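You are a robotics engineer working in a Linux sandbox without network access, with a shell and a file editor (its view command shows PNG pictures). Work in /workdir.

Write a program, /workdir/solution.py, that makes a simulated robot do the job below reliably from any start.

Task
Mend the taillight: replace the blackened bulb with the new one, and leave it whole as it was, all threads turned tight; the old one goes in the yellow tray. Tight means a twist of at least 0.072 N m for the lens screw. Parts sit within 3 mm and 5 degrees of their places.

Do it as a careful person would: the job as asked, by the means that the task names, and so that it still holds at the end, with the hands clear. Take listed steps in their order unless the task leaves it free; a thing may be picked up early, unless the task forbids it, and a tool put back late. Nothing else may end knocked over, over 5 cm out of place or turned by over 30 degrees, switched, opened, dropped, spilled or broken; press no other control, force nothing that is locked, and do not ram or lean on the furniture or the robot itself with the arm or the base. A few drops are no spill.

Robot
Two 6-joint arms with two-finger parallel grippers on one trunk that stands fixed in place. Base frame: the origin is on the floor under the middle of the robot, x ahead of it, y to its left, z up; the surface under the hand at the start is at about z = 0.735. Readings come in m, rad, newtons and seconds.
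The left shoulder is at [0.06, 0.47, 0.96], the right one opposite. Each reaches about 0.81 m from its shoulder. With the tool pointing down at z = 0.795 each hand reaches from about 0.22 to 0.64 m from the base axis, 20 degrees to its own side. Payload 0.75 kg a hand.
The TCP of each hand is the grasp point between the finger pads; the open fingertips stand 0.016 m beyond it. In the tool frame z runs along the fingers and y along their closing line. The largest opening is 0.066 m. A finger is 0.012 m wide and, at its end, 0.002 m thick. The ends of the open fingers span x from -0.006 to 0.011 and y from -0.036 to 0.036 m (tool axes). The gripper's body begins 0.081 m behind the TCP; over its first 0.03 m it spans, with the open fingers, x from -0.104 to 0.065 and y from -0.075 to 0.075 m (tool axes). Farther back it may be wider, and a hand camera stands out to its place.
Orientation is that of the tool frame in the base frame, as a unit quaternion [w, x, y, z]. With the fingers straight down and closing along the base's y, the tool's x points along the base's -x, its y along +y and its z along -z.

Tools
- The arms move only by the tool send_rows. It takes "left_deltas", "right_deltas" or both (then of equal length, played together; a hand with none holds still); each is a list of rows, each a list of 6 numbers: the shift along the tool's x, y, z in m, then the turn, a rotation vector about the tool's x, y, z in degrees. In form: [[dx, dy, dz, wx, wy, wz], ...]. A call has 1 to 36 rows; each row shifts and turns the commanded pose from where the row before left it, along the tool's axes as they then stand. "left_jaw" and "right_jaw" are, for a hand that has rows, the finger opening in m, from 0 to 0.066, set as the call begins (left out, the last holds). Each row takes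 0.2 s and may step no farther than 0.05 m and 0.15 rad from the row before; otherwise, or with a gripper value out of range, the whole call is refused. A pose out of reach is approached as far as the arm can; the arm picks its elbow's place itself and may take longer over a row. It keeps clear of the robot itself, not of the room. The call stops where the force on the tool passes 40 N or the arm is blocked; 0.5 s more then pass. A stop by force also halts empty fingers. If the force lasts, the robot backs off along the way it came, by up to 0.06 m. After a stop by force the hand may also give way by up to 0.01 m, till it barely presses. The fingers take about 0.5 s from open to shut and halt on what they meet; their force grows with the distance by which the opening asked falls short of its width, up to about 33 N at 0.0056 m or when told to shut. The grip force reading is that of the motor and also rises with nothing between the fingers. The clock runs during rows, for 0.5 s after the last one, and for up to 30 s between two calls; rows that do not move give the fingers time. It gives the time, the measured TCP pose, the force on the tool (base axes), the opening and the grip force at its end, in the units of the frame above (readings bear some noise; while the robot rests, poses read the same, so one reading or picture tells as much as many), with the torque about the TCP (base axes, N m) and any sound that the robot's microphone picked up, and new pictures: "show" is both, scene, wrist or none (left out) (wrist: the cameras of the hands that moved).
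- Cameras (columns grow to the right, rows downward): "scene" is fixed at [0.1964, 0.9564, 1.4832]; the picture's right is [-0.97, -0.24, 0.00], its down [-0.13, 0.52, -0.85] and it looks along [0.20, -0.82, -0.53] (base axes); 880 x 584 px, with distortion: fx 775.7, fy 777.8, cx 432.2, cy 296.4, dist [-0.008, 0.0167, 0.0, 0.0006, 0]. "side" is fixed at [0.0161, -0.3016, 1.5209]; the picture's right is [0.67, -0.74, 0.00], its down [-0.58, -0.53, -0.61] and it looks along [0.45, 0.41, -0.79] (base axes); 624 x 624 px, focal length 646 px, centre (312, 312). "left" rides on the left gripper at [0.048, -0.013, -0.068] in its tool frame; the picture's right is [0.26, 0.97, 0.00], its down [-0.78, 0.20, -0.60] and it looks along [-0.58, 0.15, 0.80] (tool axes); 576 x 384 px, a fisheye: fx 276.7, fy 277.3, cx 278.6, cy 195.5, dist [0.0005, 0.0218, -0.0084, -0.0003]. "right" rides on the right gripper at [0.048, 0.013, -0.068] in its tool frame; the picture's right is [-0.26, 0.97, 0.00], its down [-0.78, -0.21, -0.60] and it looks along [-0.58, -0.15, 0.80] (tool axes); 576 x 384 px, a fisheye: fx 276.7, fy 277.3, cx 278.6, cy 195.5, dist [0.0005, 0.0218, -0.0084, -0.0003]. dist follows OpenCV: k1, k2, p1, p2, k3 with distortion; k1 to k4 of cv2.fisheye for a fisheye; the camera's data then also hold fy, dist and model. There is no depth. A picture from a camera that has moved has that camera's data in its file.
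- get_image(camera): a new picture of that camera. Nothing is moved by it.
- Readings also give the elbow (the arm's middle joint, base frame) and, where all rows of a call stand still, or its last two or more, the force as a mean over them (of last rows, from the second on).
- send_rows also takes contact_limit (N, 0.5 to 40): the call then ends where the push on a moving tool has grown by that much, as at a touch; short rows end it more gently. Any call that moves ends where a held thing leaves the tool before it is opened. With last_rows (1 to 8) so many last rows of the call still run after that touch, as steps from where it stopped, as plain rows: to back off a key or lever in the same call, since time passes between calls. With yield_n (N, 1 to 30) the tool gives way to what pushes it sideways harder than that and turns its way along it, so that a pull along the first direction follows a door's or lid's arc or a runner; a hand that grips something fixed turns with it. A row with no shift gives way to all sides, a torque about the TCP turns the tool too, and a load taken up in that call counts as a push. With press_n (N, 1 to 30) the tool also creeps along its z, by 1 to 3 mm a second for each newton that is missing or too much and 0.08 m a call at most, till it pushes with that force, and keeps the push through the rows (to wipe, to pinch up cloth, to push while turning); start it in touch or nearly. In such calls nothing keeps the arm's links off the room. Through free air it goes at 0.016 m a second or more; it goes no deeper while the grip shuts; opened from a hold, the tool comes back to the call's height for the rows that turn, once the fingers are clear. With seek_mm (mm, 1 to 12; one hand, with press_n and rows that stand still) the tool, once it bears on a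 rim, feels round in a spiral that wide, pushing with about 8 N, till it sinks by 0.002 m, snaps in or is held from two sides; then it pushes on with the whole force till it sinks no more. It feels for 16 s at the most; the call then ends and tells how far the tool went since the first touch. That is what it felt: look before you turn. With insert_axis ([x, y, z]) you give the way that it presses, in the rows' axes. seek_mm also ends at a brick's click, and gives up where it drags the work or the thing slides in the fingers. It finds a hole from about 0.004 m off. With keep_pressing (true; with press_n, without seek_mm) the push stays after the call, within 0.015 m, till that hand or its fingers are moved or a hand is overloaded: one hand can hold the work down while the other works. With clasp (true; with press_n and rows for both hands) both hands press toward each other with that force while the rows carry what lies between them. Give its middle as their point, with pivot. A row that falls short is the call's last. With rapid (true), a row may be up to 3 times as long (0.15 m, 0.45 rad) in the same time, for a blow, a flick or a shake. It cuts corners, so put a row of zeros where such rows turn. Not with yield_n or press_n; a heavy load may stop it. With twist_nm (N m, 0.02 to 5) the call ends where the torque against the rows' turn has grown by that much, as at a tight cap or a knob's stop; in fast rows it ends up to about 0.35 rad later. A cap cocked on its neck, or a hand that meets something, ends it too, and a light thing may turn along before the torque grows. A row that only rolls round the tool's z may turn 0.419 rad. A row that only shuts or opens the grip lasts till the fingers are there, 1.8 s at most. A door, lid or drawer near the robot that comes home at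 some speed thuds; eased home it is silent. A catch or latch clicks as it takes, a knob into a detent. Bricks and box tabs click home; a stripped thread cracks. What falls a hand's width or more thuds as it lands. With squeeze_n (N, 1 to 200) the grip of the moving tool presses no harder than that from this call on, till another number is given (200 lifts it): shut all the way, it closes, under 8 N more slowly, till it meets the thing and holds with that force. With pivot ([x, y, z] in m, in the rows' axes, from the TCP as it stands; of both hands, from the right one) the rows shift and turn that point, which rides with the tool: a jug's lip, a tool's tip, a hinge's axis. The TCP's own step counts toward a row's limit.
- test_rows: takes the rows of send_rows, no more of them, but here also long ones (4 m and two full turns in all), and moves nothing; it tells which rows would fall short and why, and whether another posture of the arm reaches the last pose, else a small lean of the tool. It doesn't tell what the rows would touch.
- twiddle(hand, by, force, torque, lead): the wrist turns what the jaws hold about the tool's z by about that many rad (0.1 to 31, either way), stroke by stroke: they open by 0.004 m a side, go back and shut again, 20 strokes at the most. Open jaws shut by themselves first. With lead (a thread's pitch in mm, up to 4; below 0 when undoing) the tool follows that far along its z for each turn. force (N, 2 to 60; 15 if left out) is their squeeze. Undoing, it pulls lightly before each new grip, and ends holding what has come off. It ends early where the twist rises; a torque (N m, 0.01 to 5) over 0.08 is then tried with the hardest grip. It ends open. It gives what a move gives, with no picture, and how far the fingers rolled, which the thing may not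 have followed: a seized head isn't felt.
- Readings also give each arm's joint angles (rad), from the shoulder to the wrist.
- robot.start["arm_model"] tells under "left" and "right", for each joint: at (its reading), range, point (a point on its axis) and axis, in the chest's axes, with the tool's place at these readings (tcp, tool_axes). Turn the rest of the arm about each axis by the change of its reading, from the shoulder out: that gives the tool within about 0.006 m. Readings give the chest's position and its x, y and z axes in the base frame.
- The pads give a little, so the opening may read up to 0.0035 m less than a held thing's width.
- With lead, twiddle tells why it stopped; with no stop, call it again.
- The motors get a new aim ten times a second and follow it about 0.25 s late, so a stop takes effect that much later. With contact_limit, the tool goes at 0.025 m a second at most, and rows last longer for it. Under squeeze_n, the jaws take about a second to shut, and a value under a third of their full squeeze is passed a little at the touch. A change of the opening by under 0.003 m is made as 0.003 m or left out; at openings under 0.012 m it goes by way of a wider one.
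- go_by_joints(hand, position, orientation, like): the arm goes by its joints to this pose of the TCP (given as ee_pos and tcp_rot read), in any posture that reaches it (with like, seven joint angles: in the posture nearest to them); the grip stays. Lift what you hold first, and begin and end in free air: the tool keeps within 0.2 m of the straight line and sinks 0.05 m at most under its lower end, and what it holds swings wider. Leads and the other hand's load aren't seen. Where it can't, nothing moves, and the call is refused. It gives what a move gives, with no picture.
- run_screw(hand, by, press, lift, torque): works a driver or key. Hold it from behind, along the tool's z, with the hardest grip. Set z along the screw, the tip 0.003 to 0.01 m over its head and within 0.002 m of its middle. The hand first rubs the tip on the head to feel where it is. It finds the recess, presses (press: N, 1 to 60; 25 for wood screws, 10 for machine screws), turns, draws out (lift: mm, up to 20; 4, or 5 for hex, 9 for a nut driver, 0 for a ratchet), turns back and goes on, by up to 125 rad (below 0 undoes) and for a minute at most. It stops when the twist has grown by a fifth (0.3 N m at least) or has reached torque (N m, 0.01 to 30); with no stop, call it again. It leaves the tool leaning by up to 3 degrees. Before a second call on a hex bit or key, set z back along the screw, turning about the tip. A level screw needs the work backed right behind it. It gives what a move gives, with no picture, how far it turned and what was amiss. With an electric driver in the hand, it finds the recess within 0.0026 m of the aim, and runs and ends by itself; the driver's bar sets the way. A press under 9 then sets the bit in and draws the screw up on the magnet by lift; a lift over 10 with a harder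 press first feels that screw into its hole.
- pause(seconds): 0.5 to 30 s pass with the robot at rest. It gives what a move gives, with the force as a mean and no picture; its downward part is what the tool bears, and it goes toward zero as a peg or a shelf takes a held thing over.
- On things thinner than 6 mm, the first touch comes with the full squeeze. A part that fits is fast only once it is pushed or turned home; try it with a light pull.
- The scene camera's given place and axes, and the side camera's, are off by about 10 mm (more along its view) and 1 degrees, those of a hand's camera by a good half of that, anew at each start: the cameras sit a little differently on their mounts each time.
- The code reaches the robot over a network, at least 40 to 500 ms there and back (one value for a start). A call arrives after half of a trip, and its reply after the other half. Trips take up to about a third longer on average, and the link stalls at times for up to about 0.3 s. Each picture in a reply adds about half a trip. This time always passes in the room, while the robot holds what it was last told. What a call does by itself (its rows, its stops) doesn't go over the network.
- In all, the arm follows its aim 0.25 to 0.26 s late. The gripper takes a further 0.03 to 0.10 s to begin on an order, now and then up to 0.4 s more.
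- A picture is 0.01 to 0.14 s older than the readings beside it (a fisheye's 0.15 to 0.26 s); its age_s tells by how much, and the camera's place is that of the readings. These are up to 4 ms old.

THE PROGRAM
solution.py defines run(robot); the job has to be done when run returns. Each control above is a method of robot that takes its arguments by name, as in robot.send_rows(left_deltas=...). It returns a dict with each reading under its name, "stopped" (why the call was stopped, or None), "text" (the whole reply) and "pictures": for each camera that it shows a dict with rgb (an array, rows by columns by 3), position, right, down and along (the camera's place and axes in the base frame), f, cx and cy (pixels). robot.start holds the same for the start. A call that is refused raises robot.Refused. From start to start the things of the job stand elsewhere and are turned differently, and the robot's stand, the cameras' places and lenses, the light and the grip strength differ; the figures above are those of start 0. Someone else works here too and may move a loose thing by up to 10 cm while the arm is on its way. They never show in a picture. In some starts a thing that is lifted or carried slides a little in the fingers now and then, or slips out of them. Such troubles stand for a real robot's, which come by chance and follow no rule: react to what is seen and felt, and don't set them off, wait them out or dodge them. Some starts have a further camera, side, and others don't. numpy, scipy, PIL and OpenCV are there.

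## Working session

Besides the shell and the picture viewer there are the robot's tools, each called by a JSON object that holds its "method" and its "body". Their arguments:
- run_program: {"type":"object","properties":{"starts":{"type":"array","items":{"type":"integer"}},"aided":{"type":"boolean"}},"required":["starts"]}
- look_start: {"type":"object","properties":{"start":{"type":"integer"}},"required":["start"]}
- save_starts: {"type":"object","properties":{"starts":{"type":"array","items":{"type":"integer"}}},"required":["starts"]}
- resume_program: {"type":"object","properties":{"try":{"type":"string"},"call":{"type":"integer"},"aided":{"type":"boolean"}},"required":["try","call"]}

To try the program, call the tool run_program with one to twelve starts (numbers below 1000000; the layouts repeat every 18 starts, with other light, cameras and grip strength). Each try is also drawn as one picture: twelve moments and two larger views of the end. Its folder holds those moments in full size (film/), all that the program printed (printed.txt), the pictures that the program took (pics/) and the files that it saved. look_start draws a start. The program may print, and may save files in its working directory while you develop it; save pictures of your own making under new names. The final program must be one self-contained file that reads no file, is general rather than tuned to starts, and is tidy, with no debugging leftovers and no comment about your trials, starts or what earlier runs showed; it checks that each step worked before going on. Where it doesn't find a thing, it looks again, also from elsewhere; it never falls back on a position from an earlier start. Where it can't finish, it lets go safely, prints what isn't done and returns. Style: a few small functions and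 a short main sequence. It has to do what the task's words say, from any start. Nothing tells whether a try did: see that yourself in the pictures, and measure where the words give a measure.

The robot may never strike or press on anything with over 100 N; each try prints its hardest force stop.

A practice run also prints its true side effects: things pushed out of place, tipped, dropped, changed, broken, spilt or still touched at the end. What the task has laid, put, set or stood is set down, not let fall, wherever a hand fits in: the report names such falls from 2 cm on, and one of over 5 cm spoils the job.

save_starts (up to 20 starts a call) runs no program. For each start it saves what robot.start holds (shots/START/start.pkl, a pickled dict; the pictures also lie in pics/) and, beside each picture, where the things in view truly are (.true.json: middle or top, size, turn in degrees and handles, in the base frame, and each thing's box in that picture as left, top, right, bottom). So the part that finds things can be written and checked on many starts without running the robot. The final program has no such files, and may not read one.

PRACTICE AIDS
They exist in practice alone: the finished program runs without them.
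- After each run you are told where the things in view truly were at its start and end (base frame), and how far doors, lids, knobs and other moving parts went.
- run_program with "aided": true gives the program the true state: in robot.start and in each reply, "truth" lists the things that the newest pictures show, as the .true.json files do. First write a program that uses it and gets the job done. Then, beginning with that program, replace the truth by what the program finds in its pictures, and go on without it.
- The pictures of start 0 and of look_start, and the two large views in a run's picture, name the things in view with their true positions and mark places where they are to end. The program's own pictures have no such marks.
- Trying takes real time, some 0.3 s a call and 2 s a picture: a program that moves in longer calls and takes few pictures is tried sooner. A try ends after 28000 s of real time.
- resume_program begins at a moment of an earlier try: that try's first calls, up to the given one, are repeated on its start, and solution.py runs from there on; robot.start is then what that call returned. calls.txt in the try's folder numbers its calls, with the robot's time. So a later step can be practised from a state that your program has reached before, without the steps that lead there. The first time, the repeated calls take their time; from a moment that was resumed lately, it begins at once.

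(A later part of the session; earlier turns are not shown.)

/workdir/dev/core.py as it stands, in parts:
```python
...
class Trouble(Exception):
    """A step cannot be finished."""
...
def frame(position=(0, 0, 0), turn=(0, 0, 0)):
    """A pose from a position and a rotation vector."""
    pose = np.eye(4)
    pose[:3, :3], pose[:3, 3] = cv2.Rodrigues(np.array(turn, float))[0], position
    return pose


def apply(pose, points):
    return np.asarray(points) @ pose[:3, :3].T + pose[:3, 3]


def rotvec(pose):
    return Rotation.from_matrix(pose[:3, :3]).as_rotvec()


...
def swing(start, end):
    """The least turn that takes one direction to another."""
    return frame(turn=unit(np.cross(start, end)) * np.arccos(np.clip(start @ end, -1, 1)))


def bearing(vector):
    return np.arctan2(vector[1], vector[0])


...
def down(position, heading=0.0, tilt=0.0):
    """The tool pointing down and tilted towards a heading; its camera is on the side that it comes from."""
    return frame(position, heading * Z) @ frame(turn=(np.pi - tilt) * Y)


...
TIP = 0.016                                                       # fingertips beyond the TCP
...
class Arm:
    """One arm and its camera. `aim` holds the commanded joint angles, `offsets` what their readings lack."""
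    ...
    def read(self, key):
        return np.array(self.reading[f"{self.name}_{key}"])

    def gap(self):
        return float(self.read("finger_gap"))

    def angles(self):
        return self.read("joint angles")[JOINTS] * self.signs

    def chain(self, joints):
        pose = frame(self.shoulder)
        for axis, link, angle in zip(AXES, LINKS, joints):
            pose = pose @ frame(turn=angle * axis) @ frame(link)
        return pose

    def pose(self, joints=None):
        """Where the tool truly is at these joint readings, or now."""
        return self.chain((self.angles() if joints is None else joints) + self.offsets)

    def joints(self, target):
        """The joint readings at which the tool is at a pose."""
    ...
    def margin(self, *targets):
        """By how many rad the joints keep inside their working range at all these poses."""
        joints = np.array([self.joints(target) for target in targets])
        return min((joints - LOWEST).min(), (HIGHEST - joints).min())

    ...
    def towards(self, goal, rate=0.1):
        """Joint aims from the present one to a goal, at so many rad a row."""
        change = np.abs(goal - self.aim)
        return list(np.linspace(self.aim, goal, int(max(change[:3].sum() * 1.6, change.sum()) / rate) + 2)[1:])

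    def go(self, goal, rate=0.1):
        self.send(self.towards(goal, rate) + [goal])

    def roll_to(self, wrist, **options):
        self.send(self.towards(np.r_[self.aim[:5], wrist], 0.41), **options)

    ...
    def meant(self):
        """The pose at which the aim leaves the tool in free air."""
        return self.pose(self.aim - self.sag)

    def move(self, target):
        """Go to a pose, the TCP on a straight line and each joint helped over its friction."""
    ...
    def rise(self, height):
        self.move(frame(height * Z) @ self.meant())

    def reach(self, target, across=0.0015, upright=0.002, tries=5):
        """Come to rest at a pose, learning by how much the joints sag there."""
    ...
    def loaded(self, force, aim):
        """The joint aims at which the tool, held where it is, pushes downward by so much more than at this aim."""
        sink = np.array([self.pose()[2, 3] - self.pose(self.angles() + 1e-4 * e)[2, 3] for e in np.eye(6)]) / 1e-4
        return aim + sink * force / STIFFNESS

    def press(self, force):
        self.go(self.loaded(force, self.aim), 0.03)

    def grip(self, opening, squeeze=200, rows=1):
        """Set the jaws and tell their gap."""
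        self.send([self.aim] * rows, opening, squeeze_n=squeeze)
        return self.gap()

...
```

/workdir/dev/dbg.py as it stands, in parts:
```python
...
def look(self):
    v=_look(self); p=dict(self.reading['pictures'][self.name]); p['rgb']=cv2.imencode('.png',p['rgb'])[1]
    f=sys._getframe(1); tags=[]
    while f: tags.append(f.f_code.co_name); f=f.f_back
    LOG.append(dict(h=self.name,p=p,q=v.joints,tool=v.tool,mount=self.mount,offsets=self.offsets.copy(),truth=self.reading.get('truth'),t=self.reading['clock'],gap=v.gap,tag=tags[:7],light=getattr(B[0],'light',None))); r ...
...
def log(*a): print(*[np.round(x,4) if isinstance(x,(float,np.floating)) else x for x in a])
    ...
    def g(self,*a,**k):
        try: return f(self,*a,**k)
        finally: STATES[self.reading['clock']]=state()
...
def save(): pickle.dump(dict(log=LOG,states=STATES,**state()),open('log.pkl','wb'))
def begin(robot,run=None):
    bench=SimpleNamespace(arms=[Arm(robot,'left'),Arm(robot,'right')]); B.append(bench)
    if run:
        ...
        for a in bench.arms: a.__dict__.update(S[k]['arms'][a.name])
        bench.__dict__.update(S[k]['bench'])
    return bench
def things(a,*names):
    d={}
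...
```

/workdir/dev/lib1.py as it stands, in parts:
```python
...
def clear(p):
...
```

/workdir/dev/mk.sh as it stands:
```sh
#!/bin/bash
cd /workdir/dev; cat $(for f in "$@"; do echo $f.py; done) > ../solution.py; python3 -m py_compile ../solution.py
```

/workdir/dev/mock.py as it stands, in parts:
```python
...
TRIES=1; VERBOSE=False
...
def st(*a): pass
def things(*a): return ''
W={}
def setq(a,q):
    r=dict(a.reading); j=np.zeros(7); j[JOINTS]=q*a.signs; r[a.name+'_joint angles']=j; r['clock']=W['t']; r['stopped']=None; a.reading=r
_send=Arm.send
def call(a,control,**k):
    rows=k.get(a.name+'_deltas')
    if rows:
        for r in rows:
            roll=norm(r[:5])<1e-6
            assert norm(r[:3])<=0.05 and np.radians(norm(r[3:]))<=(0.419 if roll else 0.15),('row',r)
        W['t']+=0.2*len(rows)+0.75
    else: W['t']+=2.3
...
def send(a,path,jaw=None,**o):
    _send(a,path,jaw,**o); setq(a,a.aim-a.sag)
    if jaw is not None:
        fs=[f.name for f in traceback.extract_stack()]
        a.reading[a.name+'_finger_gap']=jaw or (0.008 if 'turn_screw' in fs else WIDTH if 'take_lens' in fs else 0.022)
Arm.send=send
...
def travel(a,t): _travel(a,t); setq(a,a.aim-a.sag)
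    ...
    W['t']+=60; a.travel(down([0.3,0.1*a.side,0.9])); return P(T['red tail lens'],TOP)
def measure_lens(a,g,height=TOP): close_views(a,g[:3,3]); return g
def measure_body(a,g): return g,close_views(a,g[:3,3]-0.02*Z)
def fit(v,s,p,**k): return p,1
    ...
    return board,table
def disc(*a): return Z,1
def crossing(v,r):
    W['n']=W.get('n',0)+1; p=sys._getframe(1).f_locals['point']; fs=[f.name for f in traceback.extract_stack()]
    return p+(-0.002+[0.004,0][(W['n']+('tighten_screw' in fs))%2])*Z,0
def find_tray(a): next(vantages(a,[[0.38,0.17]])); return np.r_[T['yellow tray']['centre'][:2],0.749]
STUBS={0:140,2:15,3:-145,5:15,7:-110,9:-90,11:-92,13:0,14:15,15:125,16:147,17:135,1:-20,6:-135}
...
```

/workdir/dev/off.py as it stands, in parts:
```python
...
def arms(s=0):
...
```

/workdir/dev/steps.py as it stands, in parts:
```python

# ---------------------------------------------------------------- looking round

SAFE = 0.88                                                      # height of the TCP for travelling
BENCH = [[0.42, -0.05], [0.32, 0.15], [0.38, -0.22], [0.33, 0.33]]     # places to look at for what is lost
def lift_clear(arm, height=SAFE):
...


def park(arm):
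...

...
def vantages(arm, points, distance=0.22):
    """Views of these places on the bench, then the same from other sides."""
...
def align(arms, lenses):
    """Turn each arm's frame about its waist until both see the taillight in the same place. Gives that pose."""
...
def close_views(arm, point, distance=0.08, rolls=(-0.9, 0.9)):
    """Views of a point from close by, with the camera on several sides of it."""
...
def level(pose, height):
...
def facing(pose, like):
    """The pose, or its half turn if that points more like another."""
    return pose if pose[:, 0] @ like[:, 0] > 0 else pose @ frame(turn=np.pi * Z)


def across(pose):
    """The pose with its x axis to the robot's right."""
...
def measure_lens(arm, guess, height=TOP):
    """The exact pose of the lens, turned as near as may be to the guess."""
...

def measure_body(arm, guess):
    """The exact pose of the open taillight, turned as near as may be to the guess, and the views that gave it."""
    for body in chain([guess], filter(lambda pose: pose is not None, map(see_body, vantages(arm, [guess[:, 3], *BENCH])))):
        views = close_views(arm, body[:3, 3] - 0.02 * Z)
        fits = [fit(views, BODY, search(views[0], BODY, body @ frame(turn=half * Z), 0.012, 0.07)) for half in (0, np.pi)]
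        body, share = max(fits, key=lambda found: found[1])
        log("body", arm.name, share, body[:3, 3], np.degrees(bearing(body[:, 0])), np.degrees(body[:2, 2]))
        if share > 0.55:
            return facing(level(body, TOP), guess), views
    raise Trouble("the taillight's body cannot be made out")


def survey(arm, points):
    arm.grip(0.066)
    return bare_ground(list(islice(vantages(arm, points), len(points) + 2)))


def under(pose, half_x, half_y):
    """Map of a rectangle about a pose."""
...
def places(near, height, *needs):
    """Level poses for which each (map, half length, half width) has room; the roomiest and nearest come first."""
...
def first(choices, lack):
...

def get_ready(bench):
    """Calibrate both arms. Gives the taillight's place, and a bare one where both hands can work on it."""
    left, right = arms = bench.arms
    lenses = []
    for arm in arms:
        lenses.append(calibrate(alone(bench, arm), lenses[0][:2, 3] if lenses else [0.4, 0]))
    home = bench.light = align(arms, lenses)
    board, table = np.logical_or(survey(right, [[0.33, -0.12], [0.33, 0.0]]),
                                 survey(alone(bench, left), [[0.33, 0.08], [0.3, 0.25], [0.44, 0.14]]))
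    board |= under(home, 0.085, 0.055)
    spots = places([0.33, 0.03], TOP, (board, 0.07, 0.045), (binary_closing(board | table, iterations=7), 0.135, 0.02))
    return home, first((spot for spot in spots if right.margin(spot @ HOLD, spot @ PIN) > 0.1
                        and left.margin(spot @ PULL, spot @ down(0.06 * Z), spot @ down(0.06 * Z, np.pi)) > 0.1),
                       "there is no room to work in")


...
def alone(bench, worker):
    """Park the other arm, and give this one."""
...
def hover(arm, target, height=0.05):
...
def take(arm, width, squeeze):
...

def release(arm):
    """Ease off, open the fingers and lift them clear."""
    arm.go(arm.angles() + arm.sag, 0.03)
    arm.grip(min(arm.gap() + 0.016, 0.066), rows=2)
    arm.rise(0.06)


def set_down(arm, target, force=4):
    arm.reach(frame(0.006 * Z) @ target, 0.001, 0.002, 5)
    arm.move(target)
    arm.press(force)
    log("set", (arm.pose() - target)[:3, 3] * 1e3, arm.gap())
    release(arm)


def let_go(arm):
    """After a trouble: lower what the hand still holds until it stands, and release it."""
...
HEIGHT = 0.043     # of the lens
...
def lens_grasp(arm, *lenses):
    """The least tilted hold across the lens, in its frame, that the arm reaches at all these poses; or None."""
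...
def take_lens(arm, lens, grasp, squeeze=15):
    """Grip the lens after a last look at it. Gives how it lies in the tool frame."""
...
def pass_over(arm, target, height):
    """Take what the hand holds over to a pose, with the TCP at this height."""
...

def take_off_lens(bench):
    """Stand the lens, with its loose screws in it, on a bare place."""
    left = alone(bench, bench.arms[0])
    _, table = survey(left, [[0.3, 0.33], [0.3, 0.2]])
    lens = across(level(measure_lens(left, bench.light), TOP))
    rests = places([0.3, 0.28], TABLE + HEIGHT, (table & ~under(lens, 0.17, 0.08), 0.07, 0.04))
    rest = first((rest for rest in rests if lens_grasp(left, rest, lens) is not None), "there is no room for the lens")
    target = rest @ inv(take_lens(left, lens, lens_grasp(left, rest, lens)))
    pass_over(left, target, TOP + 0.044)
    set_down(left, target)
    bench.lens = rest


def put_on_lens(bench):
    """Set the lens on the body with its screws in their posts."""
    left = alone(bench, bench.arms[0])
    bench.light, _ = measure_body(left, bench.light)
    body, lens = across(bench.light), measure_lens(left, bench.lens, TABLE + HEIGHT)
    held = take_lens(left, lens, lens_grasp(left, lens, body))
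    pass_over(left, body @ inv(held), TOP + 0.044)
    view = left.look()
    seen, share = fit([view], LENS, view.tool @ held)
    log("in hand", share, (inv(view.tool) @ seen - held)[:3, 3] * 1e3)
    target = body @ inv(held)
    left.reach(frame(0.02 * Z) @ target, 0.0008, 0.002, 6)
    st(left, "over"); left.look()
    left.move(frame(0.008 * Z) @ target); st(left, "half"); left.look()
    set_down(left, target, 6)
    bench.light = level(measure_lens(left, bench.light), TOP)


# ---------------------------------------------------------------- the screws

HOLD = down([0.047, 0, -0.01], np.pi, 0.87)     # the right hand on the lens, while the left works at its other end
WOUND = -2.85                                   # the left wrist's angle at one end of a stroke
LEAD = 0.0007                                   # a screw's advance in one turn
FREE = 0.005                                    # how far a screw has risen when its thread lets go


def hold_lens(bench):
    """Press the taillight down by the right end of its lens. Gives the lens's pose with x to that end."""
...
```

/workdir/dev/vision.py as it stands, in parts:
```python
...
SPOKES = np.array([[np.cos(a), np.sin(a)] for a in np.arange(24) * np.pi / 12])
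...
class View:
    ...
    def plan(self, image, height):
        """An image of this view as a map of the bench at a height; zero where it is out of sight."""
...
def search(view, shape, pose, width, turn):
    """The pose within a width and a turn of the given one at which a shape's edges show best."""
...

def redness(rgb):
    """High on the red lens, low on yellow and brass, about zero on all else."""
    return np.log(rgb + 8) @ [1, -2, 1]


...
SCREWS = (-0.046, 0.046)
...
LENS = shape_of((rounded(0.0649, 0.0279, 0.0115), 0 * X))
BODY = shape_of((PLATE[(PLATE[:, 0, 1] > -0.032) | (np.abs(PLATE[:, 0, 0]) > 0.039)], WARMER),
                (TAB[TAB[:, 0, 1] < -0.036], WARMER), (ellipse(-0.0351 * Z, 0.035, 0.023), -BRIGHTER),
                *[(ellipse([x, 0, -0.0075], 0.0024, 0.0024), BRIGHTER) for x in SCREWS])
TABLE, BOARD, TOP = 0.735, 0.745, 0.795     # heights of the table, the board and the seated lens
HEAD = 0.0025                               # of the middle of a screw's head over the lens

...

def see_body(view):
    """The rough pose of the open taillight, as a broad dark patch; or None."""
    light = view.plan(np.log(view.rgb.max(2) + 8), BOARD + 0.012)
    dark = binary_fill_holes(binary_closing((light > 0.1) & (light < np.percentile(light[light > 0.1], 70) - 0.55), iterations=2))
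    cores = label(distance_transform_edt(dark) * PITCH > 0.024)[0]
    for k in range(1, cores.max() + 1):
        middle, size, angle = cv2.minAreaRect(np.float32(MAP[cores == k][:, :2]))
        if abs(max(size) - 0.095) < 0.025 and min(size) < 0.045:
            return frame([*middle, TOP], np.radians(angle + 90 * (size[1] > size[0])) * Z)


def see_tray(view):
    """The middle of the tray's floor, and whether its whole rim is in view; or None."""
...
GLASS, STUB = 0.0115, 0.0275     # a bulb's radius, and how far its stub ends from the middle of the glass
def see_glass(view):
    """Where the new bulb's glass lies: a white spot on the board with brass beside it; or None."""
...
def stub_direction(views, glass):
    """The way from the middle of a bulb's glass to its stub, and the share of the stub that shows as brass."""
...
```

View /workdir/view/a.png

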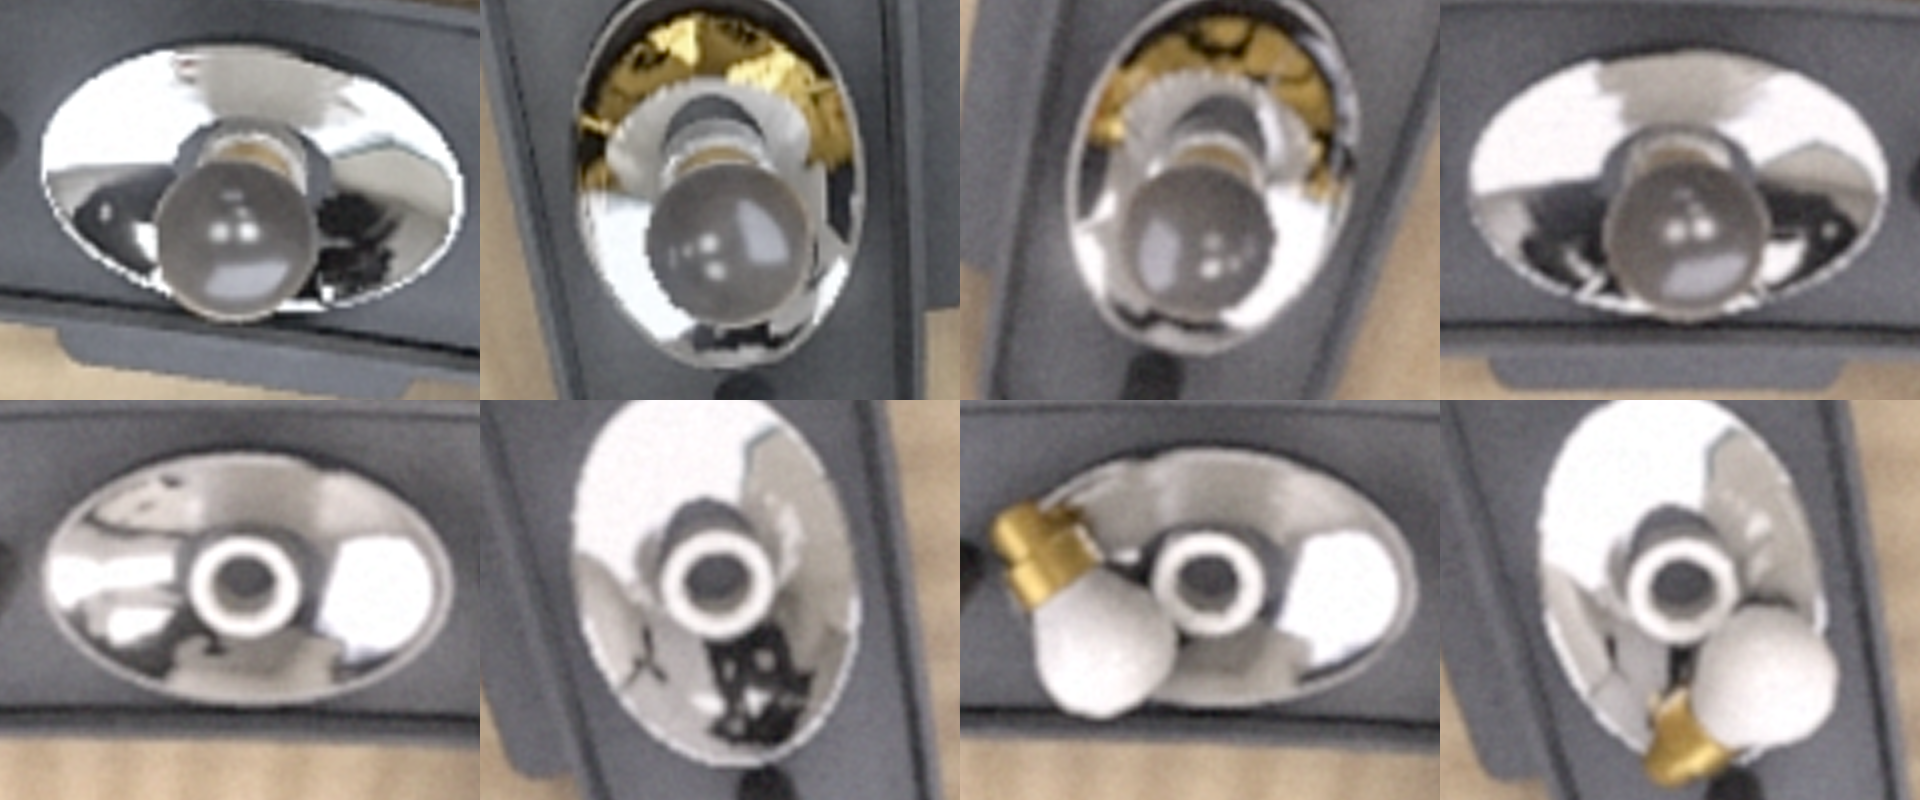

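```bash
cd /workdir/dev; python3 - <<'E'
s=open('steps.py').read()
def swap(a,b,new):
    global s
    i=s.index(a); j=s.index(b,i) if b else len(s); s=s[:i]+new+s[j:]
swap('def measure_body(','def survey(','''def measure_body(arm, guess):
    """The exact pose of the open taillight, turned as near as may be to the guess, and the views that gave it."""
    places_near = [guess[:2, 3] + shift for shift in ([0, 0], [0, 0.08], [0, -0.08])]
    for body in chain([guess], (pose for view in vantages(arm, places_near) for pose in see_bodies(view))):
        if norm((body - guess)[:2, 3]) < 0.15:
            with suppress(Trouble):
                views = close_views(arm, body[:3, 3] - 0.02 * Z)
                fits = [fit(views, BODY, search(views[0], BODY, body @ turn, 0.012, 0.07)) for turn in (np.eye(4), HALF)]
                body, share = max(fits, key=lambda found: found[1])
                log("body", arm.name, share, body[:3, 3], np.degrees(bearing(body[:, 0])), np.degrees(body[:2, 2]))
                if share > 0.5:
                    return facing(level(body, TOP), guess), views
    raise Trouble("the taillight's body cannot be made out")


''')
s=s.replace("else pose @ frame(turn=np.pi * Z)","else pose @ HALF").replace("SAFE = 0.88 ","HALF = frame(turn=np.pi * Z)\nSAFE = 0.88 ")
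swap('def get_ready(','    left, right = arms','''def get_ready(bench):
    """Calibrate both arms, note the taillight's place and choose a bare one where both hands can work on it."""
''')
s=s.replace("home = bench.light = align(arms, lenses)","bench.home = bench.light = align(arms, lenses)").replace("under(home, 0.085","under(bench.home, 0.085")
swap('    return home, first(','# ------------------------------','''    bench.spot = first((spot for spot in spots if right.margin(spot @ HOLD, spot @ PIN) > 0.1
                        and left.margin(spot @ PULL, spot @ down(0.06 * Z), spot @ down(0.06 * Z, np.pi)) > 0.1),
                       "there is no room to work in")
    log("spot", bench.spot[:2, 3], np.degrees(bearing(bench.spot[:, 0])))


''')
swap('def release(','def set_down(','''def release(arm):
    """Ease off, open the fingers if they are shut, and lift them clear."""
    arm.go(arm.angles() + arm.sag, 0.03)
    if arm.shut:
        arm.grip(min(arm.gap() + 0.016, 0.066), rows=2)
    arm.rise(0.06)


''')
swap('def take_off_lens(',None,'''def take_off_lens(bench):
    """Stand the lens, with its loose screws in it, on a bare place. Tells whether the body has stayed behind."""
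    left = alone(bench, bench.arms[0])
    _, table = survey(left, [[0.3, 0.33], [0.3, 0.2]])
    lens = across(measure_lens(left, bench.light))
    rests = places([0.3, 0.28], TABLE + HEIGHT, (table & ~under(bench.light, 0.17, 0.08), 0.07, 0.04))
    rest = first((rest for rest in rests if lens_grasp(left, rest, lens) is not None), "there is no room for the lens")
    target = rest @ inv(take_lens(left, lens, lens_grasp(left, rest, lens)))
    pass_over(left, target, TOP + 0.047)
    set_down(left, target)
    bench.lens = measure_lens(left, rest, TABLE + HEIGHT)
    return bench.lens[2, 3] < TABLE + HEIGHT + 0.0035


def put_on_lens(bench):
    """Set the lens on the body with its screws in their posts."""
    left = alone(bench, bench.arms[0])
    if norm((bench.lens - bench.light)[:2, 3]) < 0.1:
        take_off_lens(bench)
    bench.light, _ = measure_body(left, bench.light)
    body, lens = across(bench.light), across(measure_lens(left, bench.lens, TABLE + HEIGHT))
    held = take_lens(left, lens, lens_grasp(left, lens, body))
    try:
        pass_over(left, body @ inv(held), TOP + 0.047)
        view = left.look()
        seen, share = fit([view], LENS, search(view, LENS, view.tool @ held, 0.004, 0.035))
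        log("in hand", share, (inv(view.tool) @ seen - held)[:3, 3] * 1e3, np.degrees(rotvec(inv(view.tool @ held) @ seen)))
        if share > 0.6:
            held = inv(view.tool) @ seen
        left.reach(frame(0.02 * Z) @ body @ inv(held), 0.0008, 0.002, 6)
        set_down(left, body @ inv(held), 6)
    finally:
        bench.lens = level(left.pose() @ held, TOP)
    bench.lens = measure_lens(left, bench.lens)
    if abs(bench.lens[2, 3] + 0.001 - TOP) > 0.0022 or bench.lens[2, 2] < np.cos(0.06):
        raise Trouble("the lens does not sit on the body")
    bench.light = facing(level(bench.lens, TOP), bench.light)


# ---------------------------------------------------------------- the screws

HOLD = down([0.047, 0, -0.01], np.pi, 0.87)     # the right hand on the lens, while the left works at its other end
WOUND = -2.85                                   # the left wrist's angle at one end of a stroke
LEAD = 0.0008                                   # a screw's advance in one turn
FREE = 0.005                                    # how far a screw has risen when its thread lets go
TIGHT = 0.072                                   # N m


def hold_lens(bench):
    """Press the taillight down by the right end of its lens. Gives about where the left screw's head is, and the
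    left wrist's angles at which a stroke on it begins and ends."""
    left, right = bench.arms
    bench.light = level(measure_lens(alone(bench, right), bench.light), TOP)
    held = take_lens(right, across(bench.light), HOLD, 20)
    right.press(6)
    screw = level(right.pose() @ held, TOP) @ frame(SCREWS[0] * X)
    return screw[:3, 3], (WOUND, left.joints(screw @ down(TIP * Z))[5] - 0.8)


def upright(arm, point, wrist):
    """The tool pointing down at a point, with the wrist at this angle."""
    target = down(point, bearing(point - arm.shoulder))
    return target @ frame(turn=(wrist - arm.joints(target)[5]) * Z)


def find_head(arm, guess, wrists):
    """Hover over a screw and find its head from three sides. Gives it, and how far it stands above its seat."""
    point = np.r_[guess[:2], TOP + HEAD + 0.002]
    arm.grip(0.04)
    hover(arm, upright(arm, point + 0.035 * Z, wrists[1]), 0.015)
    arm.reach(upright(arm, point + 0.035 * Z, wrists[1]), 0.003, 0.003)
    views = []
    for wrist in np.linspace(wrists[1], wrists[0], 3):
        arm.roll_to(wrist)
        views.append(arm.look())
    rays, contrasts = zip(*[disc(view, redness(view.rgb), point, 0.0043, 0.012) for view in views])
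    head, miss = crossing(views, rays)
    log("head", (head - point + 0.002 * Z) * 1e3, miss * 1e3, np.array(contrasts), screw_truth(arm))
    if miss > 0.001 or min(contrasts) < 0.1:
        raise Trouble("a screw's head cannot be made out")
    return head, head[2] - TOP - HEAD


def strokes(arm, head, start, end, limits, rate=0.41, inward=0.0013):
    """Turn a screw with the fingertips, one stroke for each torque limit (or None). Yields whether the stroke met its
    limit, and ends early where the head gets out of the fingers."""
    target = upright(arm, np.r_[head[:2], TOP + TIP], start) @ frame(-inward * X)
    arm.roll_to(start, jaw=0.018)
    arm.reach(frame(0.004 * Z) @ target, 0.001, 0.002, 6)
    roll = np.outer(np.linspace(0, end - start, int(abs(end - start) / rate) + 2), np.eye(6)[5])
    lifted, pressed, eased = (arm.loaded(force, arm.joints(target) + arm.sag) for force in (-3.5, 8, 2))
    arm.send([pressed] * 2)
    for limit in limits:
        arm.send([pressed] * 2 + [eased], 0, squeeze_n=200)
        if 0.005 < arm.gap() < 0.01:
            with suppress(Trouble):
                arm.send([*(eased + roll[1:])], **({"twist_nm": limit} if limit else {}))
        log_stroke(arm, limit, rate)
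        if not 0.005 < arm.gap() < 0.01:
            return
        yield bool(arm.reading["stopped"])
        back = np.r_[lifted[:5], arm.aim[5]]
        arm.send([*arm.towards(back), back, back, *np.linspace(back, lifted, int(abs(back - lifted)[5] / 0.41) + 2)[1:],
                  pressed, pressed], 0.018)


def undo_screw(bench):
    """Turn the left screw out of its post; it stays in the lens."""
    (left, right), (head, wrists), spent = bench.arms, hold_lens(bench), 0
    for _ in range(6):
        head, risen = find_head(left, head, wrists)
        if spent >= 1 and risen > FREE / 2:
            lift_clear(left)
            return release(right)
        count = int(max(FREE + 0.0005 - max(risen, 0), LEAD / 2) / LEAD * 2 * np.pi / (wrists[1] - wrists[0])) + 1
        made = len(list(strokes(left, head, *wrists[::-1], [None] * count)))
        spent = 1 if made == count else spent + 0.5 * (risen > 0.6 * FREE)     # at the top it may turn no farther
        release(left)
    raise Trouble("a lens screw does not come loose")


def tighten_screw(bench):
    """Run the left screw in, then turn it until it has twice withstood the twist that counts as tight."""
    (left, right), (head, wrists), withstood = bench.arms, hold_lens(bench), 0
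    for _ in range(10):
        head, risen = find_head(left, head, wrists)
        if risen > 0.001:
            any(strokes(left, head, *wrists, [TIGHT] * 19))
        else:
            withstood += sum(list(strokes(left, head, WOUND, WOUND + 1, [None, TIGHT, None, TIGHT, None], 0.1, 0.003))[:-1])
        release(left)
        if withstood >= 2:
            lift_clear(left)
            return release(right)
    raise Trouble("a lens screw does not get tight")


# ---------------------------------------------------------------- the bulbs
# A bulb's frame has its origin in the middle of the glass and z towards the stub.

LEAN = 0.96                                     # tilt of a hand at the socket
SEAT = down(-0.014 * Z)                         # a seated bulb, in the taillight's frame
PINCH = np.array([0.002, 0, 0.006])             # the middle of a held bulb's glass, in the tool frame
PULL = down(SEAT[:3, 3], 0, LEAN) @ frame(-PINCH)                            # the left hand on the old bulb
PIN = down([0.008, 0, -0.0382], np.pi, LEAN) @ frame([-0.0086, 0, -TIP])     # the right fingertips on the body beside it
ALOFT = 0.83                                    # height at which a held bulb clears all else


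def socket_is_empty(arm, bench):
    """Measure the open taillight, and tell whether the socket's dark hole shows."""
    bench.light, views = measure_body(alone(bench, arm), bench.light)
    contrasts = [disc(view, brightness(view.rgb), apply(bench.light, MOUTH * Z), 0.006, 0.003)[1] for view in views]
    log("socket", np.array(contrasts))
    return np.mean(contrasts) > 0.42


def approach(arm, target, opening):
    """Come to a pose from behind and above."""
    arm.grip(opening)
    hover(arm, target @ frame(-0.03 * Z), 0.05)
    arm.reach(frame(0.02 * Z) @ target @ frame(-0.01 * Z))
    arm.reach(target)


def pull_bulb(bench):
    """Pull the old bulb out with the left hand while the right one pins the body. Gives its pose in the tool frame."""
    left, right = bench.arms
    approach(right, across(measure_body(alone(bench, right), bench.light)[0]) @ PIN, 0.05)
    pinned = right.aim
    right.press(8)
    approach(left, across(bench.light) @ PULL, 0.034)
    take(left, 2 * GLASS, 200)
    rest, bulb, held = left.aim, bench.light @ SEAT, inv(left.pose()) @ bench.light @ SEAT
    for force in range(8, 37, 4):
        if right.read("ft_force")[2] < 28:
            right.go(right.loaded(force + 4, pinned), 0.04)
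        left.go(left.loaded(-force, rest), 0.04)
        log("pull", force, (apply(left.pose(), held[:3, 3]) - bulb[:3, 3]) * 1e3, left.read("ft_force"), left.gap(), right.read("ft_force"))
        if apply(left.pose(), held[:3, 3])[2] > bulb[2, 3] + 0.016:
            left.rise(ALOFT - left.meant()[2, 3])
            release(right)
            return held
    raise Trouble("the old bulb does not come out")


def find_tray(arm, guess):
    arm.grip(0.066)
    for view in vantages(arm, [guess, [0.4, 0.05], [0.35, 0.3], [0.4, -0.1]]):
        seen = see_tray(view)
        if seen is not None and seen[1]:
            return seen[0]
    raise Trouble("the tray is not to be seen")


def lies_in_tray(arm, tray):
    views = close_views(arm, tray, 0.11, rolls=(0, 1.5))
    contrasts = [disc(view, brightness(view.rgb), tray + GLASS * Z, GLASS, 0.045)[1] for view in views]
    log("in tray", np.array(contrasts))
    return max(contrasts) > 0.4


def laying(arm, held, point):
    """The least tilted pose of the tool in which the held bulb rests on a point."""
    for tilt in np.arange(0, 0.9, 0.1):
        tool = down(point, bearing(point - arm.shoulder), tilt)
        bulb = tool @ held
        tool = frame(point + max(GLASS, 0.005 - STUB * bulb[2, 2]) * Z - bulb[:3, 3]) @ tool
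        if arm.margin(tool, frame(0.06 * Z) @ tool) > 0.1:
            return tool
    raise Trouble(f"the {arm.name} arm cannot reach {point.round(3)}")


def discard_bulb(bench):
    """Take the old bulb out and lay it in the tray."""
    left = alone(bench, bench.arms[0])
    tray = find_tray(left, [0.38, 0.17])
    if not socket_is_empty(left, bench):
        held = pull_bulb(bench)
        for _ in range(3):
            pass_over(left, laying(left, held, tray), ALOFT)
            seen = see_tray(left.look())
            log("tray", tray, seen)
            if seen is None or norm(seen[0] - tray) < 0.015:
                break
            tray = seen[0]
        set_down(left, laying(left, held, tray), 2)
    if not lies_in_tray(alone(bench, left), tray):
        raise Trouble("the old bulb is not in the tray")


def measure_bulb(arm, glass):
    """The exact pose of a bulb that lies at about this place; or None."""
    views = close_views(arm, glass, rolls=(-1.5, 0.3, 2.1))
    rays, contrasts = zip(*[disc(view, -np.log(view.rgb.min(2) + 8), glass, GLASS, 0.012) for view in views])
    glass, miss = crossing(views, rays)
    stub, share = stub_direction(views, glass)
    log("bulb", glass, miss * 1e3, np.array(contrasts), stub, share)
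    if miss < 0.002 and share > 0.5:
        return frame(glass) @ swing(Z, stub)


def find_bulb(arm):
    arm.grip(0.066)
    for view in vantages(arm, [[0.42, -0.18], [0.42, -0.05], [0.33, -0.3], [0.33, 0.05]], 0.2):
        glass = see_glass(view)
        bulb = None if glass is None else measure_bulb(arm, glass)
        if bulb is not None:
            return bulb
    raise Trouble("the new bulb is not to be seen")


def seating(arm, body, held):
    """The tool's pose in which the held bulb is in the socket."""
    tool = across(body) @ down(0 * Z, np.pi * (arm.side < 0), LEAN)
    tool = swing((tool @ held)[:3, 2], -Z) @ tool
    return frame((body @ SEAT - tool @ held)[:3, 3]) @ tool


def bulb_grasps(arm, bulb, body):
    """The poses, best first, in which the arm can so take a lying bulb that it can also seat it."""
    for veer, lean in product((0, 0.25, -0.25, 0.5, -0.5), (0.9, 1.0, 0.75, 1.07)):
        tilt = np.arccos(-bulb[2, 2]) - lean
        grasp = down(bulb[:3, 3], bearing(bulb[:, 2]) + veer, tilt) @ HALF @ frame(-PINCH)
        if tilt < 0.75 and arm.margin(grasp, frame(0.06 * Z) @ grasp, seating(arm, body, inv(grasp) @ bulb)) > 0.05:
            log("grasp", veer, lean)
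            yield grasp


def take_bulb(arm, bulb, grasp):
    """Pinch a lying bulb by its glass. Gives its pose in the tool frame."""
    arm.grip(0.034)
    hover(arm, grasp, 0.06)
    arm.reach(frame(0.014 * Z) @ grasp, 0.001, 0.002, 5)
    arm.move(grasp)
    arm.press(3)
    log("down", (arm.pose() - grasp)[:3, 3] * 1e3)
    take(arm, 2 * GLASS, 200)
    held = inv(arm.pose()) @ bulb
    held[1, 3] = 0
    return held


def fit_bulb(bench):
    """Fetch the new bulb and push it into the socket."""
    left, right = bench.arms
    if socket_is_empty(right, bench):
        bulb = find_bulb(right)
        held = take_bulb(right, bulb, first(bulb_grasps(right, bulb, bench.light), "the new bulb is out of reach"))
        target = seating(right, bench.light, held)
        pass_over(right, target, ALOFT)
        right.reach(frame(0.032 * Z) @ target); right.look(); bulb_truth(right, "high", held, bench)
        for k, shift in enumerate([0 * Z, *(0.0017 * np.c_[SPOKES[[6, 18, 0, 12]], np.zeros(4)])]):
            trial = frame(shift) @ target
            right.reach(frame(0.012 * Z) @ trial, 0.0007, 0.002, 6)
            right.look(); bulb_truth(right, "over", held, bench)
            if k == 0: side_look(left, bench)
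            right.move(trial)
            rest = right.aim
            right.press(4)
            right.look(); bulb_truth(right, "down", held, bench)
            if right.pose()[2, 3] < target[2, 3] + 0.0042:
                break
        for force in (10, 17, 24):
            if right.read("ft_force")[2] < 30:
                right.go(right.loaded(force, rest), 0.04)
                bulb_truth(right, force, held, bench)
        right.look()
        release(right)
        bulb_truth(right, "let go", held, bench)
        if socket_is_empty(right, bench):
            raise Trouble("the new bulb is not in the socket")


# ---------------------------------------------------------------- the job

def attempt(step, bench, *arguments):
    """Do a step; after a trouble, let go and begin it again with a new look."""
    for _ in range(TRIES):
        try:
            log("==", step.__name__, max(arm.reading["clock"] for arm in bench.arms))
            return step(bench, *arguments)
        except Trouble as trouble:
            print(f"{step.__name__}: {trouble}")
            for arm in bench.arms:
                let_go(arm)
    raise Trouble(step.__name__)


def open_light(bench):
    """Undo the screws, each in its turn at the left end, until the lens comes off alone."""
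    for turn in range(4):
        attempt(carry, bench, bench.spot @ HALF if turn % 2 else bench.spot)
        attempt(undo_screw, bench)
        if turn:
            if attempt(take_off_lens, bench):
                return
            bench.light = facing(level(bench.lens, TOP), bench.light)
    raise Trouble("the lens does not come off")


def close_light(bench):
    """Put the lens on, tighten both screws and set the taillight back in its place."""
    attempt(put_on_lens, bench)
    attempt(tighten_screw, bench)
    attempt(carry, bench, facing(bench.spot, bench.light @ HALF))
    attempt(tighten_screw, bench)
    attempt(carry, bench, bench.home)
''')
open('steps.py','w').write(s)
v=open('vision.py').read()
v=v.replace('''def see_body(view):
    """The rough pose of the open taillight, as a broad dark patch; or None."""
    light = view.plan(np.log(view.rgb.max(2) + 8), BOARD + 0.012)''','''def see_bodies(view):
    """Rough poses that the open taillight may have, as a broad dark patch."""
    light = view.plan(brightness(view.rgb), BOARD + 0.012)''').replace("            return frame([*middle, TOP], np.radians(angle","            yield frame([*middle, TOP], np.radians(angle")
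v=v.replace('''def redness(rgb):''','''def brightness(rgb):
    return np.log(rgb.max(-1) + 8)


def redness(rgb):''').replace("HEAD = 0.0025                               # of the middle of a screw's head over the lens","HEAD, MOUTH = 0.0025, -0.035                # of a screw's head and of the socket's mouth over the lens")
open('vision.py','w').write(v)
E
cat >> dbg.py <<'E'
def truth(a): return (a.robot.get_image(camera=a.name).get('truth') or []) if 'truth' in a.robot.start else []
def screw_truth(a,t=None):
    t=t or a.reading.get('truth') or []; p=a.pose()[:2,3]
    s=[x for x in t if x['name']=='lens screw' and norm(np.array(x['centre'][:2])-p)<0.05]; l=[x for x in t if 'red tail' in x['name']]
    return (s[0]['centre'][2],int((s[0]['yaw']-l[0]['yaw']+180)%360-180)) if s and l else ''
def log_stroke(a,limit,rate):
    print(('!' if not 0.005<a.gap()<0.01 else 'S' if a.reading['stopped'] else 't' if limit else '.')+(str(screw_truth(a,truth(a))[1:]).strip('(,)')+' ' if rate<0.2 else ''),end='')
def bulb_truth(a,tag,held,bench):
    t={x['name']:x for x in truth(a)}; b,o=t.get('new bulb'),t.get('taillight body'); e=(a.pose()@held-bench.light@SEAT)[:3,3]
    print(' ',tag,a.reading['clock'],'est',(e*1e3).round(1),'F',a.read('ft_force'),a.gap(),b and (b['centre'],b['yaw'],b['tilt']),o and (o['centre'],o['yaw']))
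def side_look(left,bench):
    for heading in(-0.45,-0.7):
        try: left.travel(down(apply(bench.light,-0.02*Z),heading,0.85)@frame([0.015,0,-0.1])); left.look(); return
        except Trouble as e: print(e)
_call=Arm.call
def call(self,*a,**k):
    try: return _call(self,*a,**k)
    finally:
        for l in self.reading['text'].split('\n'):
            if any(w in l.lower() for w in('sound','heard','click','crack','thud','microph')): print('[',self.reading['clock'],l[:90],']')
Arm.call=call
E
cat > t9.py <<'E'
def run(robot):
    bench=begin(robot)
    try:
        attempt(get_ready, bench)
        open_light(bench)
        attempt(discard_bulb, bench)
        try: attempt(fit_bulb, bench)
        except Trouble as e: print('TROUBLE',e)
        close_light(bench)
        for arm in bench.arms: park(arm)
    except Trouble as e: print('TROUBLE',e)
    finally: save()
E
python3 - <<'E'
s=open('mock.py').read()
s=s.replace("'turn_screw' in fs","'strokes' in fs").replace("def things(*a): return ''","def things(*a): return ''\nscrew_truth=log_stroke=bulb_truth=side_look=things")
s=s.replace("def disc(*a): return Z,1","def disc(*a): return Z,1\ndef search(v,s,p,*a): return p\ndef see_tray(v): return None\ndef socket_is_empty(a,b):\n    measure_body(alone(b,a),b.light); W['e']=W.get('e',0)+1; return W['e']==2")
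s=s.replace("def find_tray(a):","def find_tray(a,g):").replace("r['stopped']=None","r['stopped']=W.pop('stop',None)").replace("    if rows:\n","    if 'twist_nm' in k: W['stop']='twist'\n    if rows:\n")
s=s.replace("[0.004,0][(W['n']+('tighten_screw' in fs))%2]","[0.004,0][(W['n']+('tighten_screw' in fs))%2]").replace("def measure_lens(a,g,height=TOP): close_views(a,g[:3,3]); return g","def measure_lens(a,g,height=TOP): close_views(a,g[:3,3]); return level(g,height-0.001)")
open('mock.py','w').write(s)
E
time python3 mock.py t9 2>&1 | cut -c1-260
```

```text
0 1235 [] 124.0 78
1 1228 [] 75.0 78
2 1240 [] 89.0 78
3 1241 [] -138.0 78
4 1245 [] -135.0 78
5 1235 [] -157.0 105
6 1263 [] -106.0 78
7 1245 [] -108.0 78
8 1242 [] 162.0 78
9 1262 [] -88.0 78
10 1251 [] -45.0 78
11 1249 [] -92.0 78
12 1233 [] 125.0 78
13 1217 [] 5.0 78
14 1222 [] 13.0 78
15 165 ['get_ready: there is no room to work in', 'TROUBLE get_ready'] 112.0 78
16 1241 [] 31.0 78
17 1238 [] 58.0 78
real	0m24.938s
user	0m22.649s
sys	0m2.411s
```

```bash
cd /workdir/dev; ./mk.sh core vision steps dbg t9
```

```text
(no output)
```

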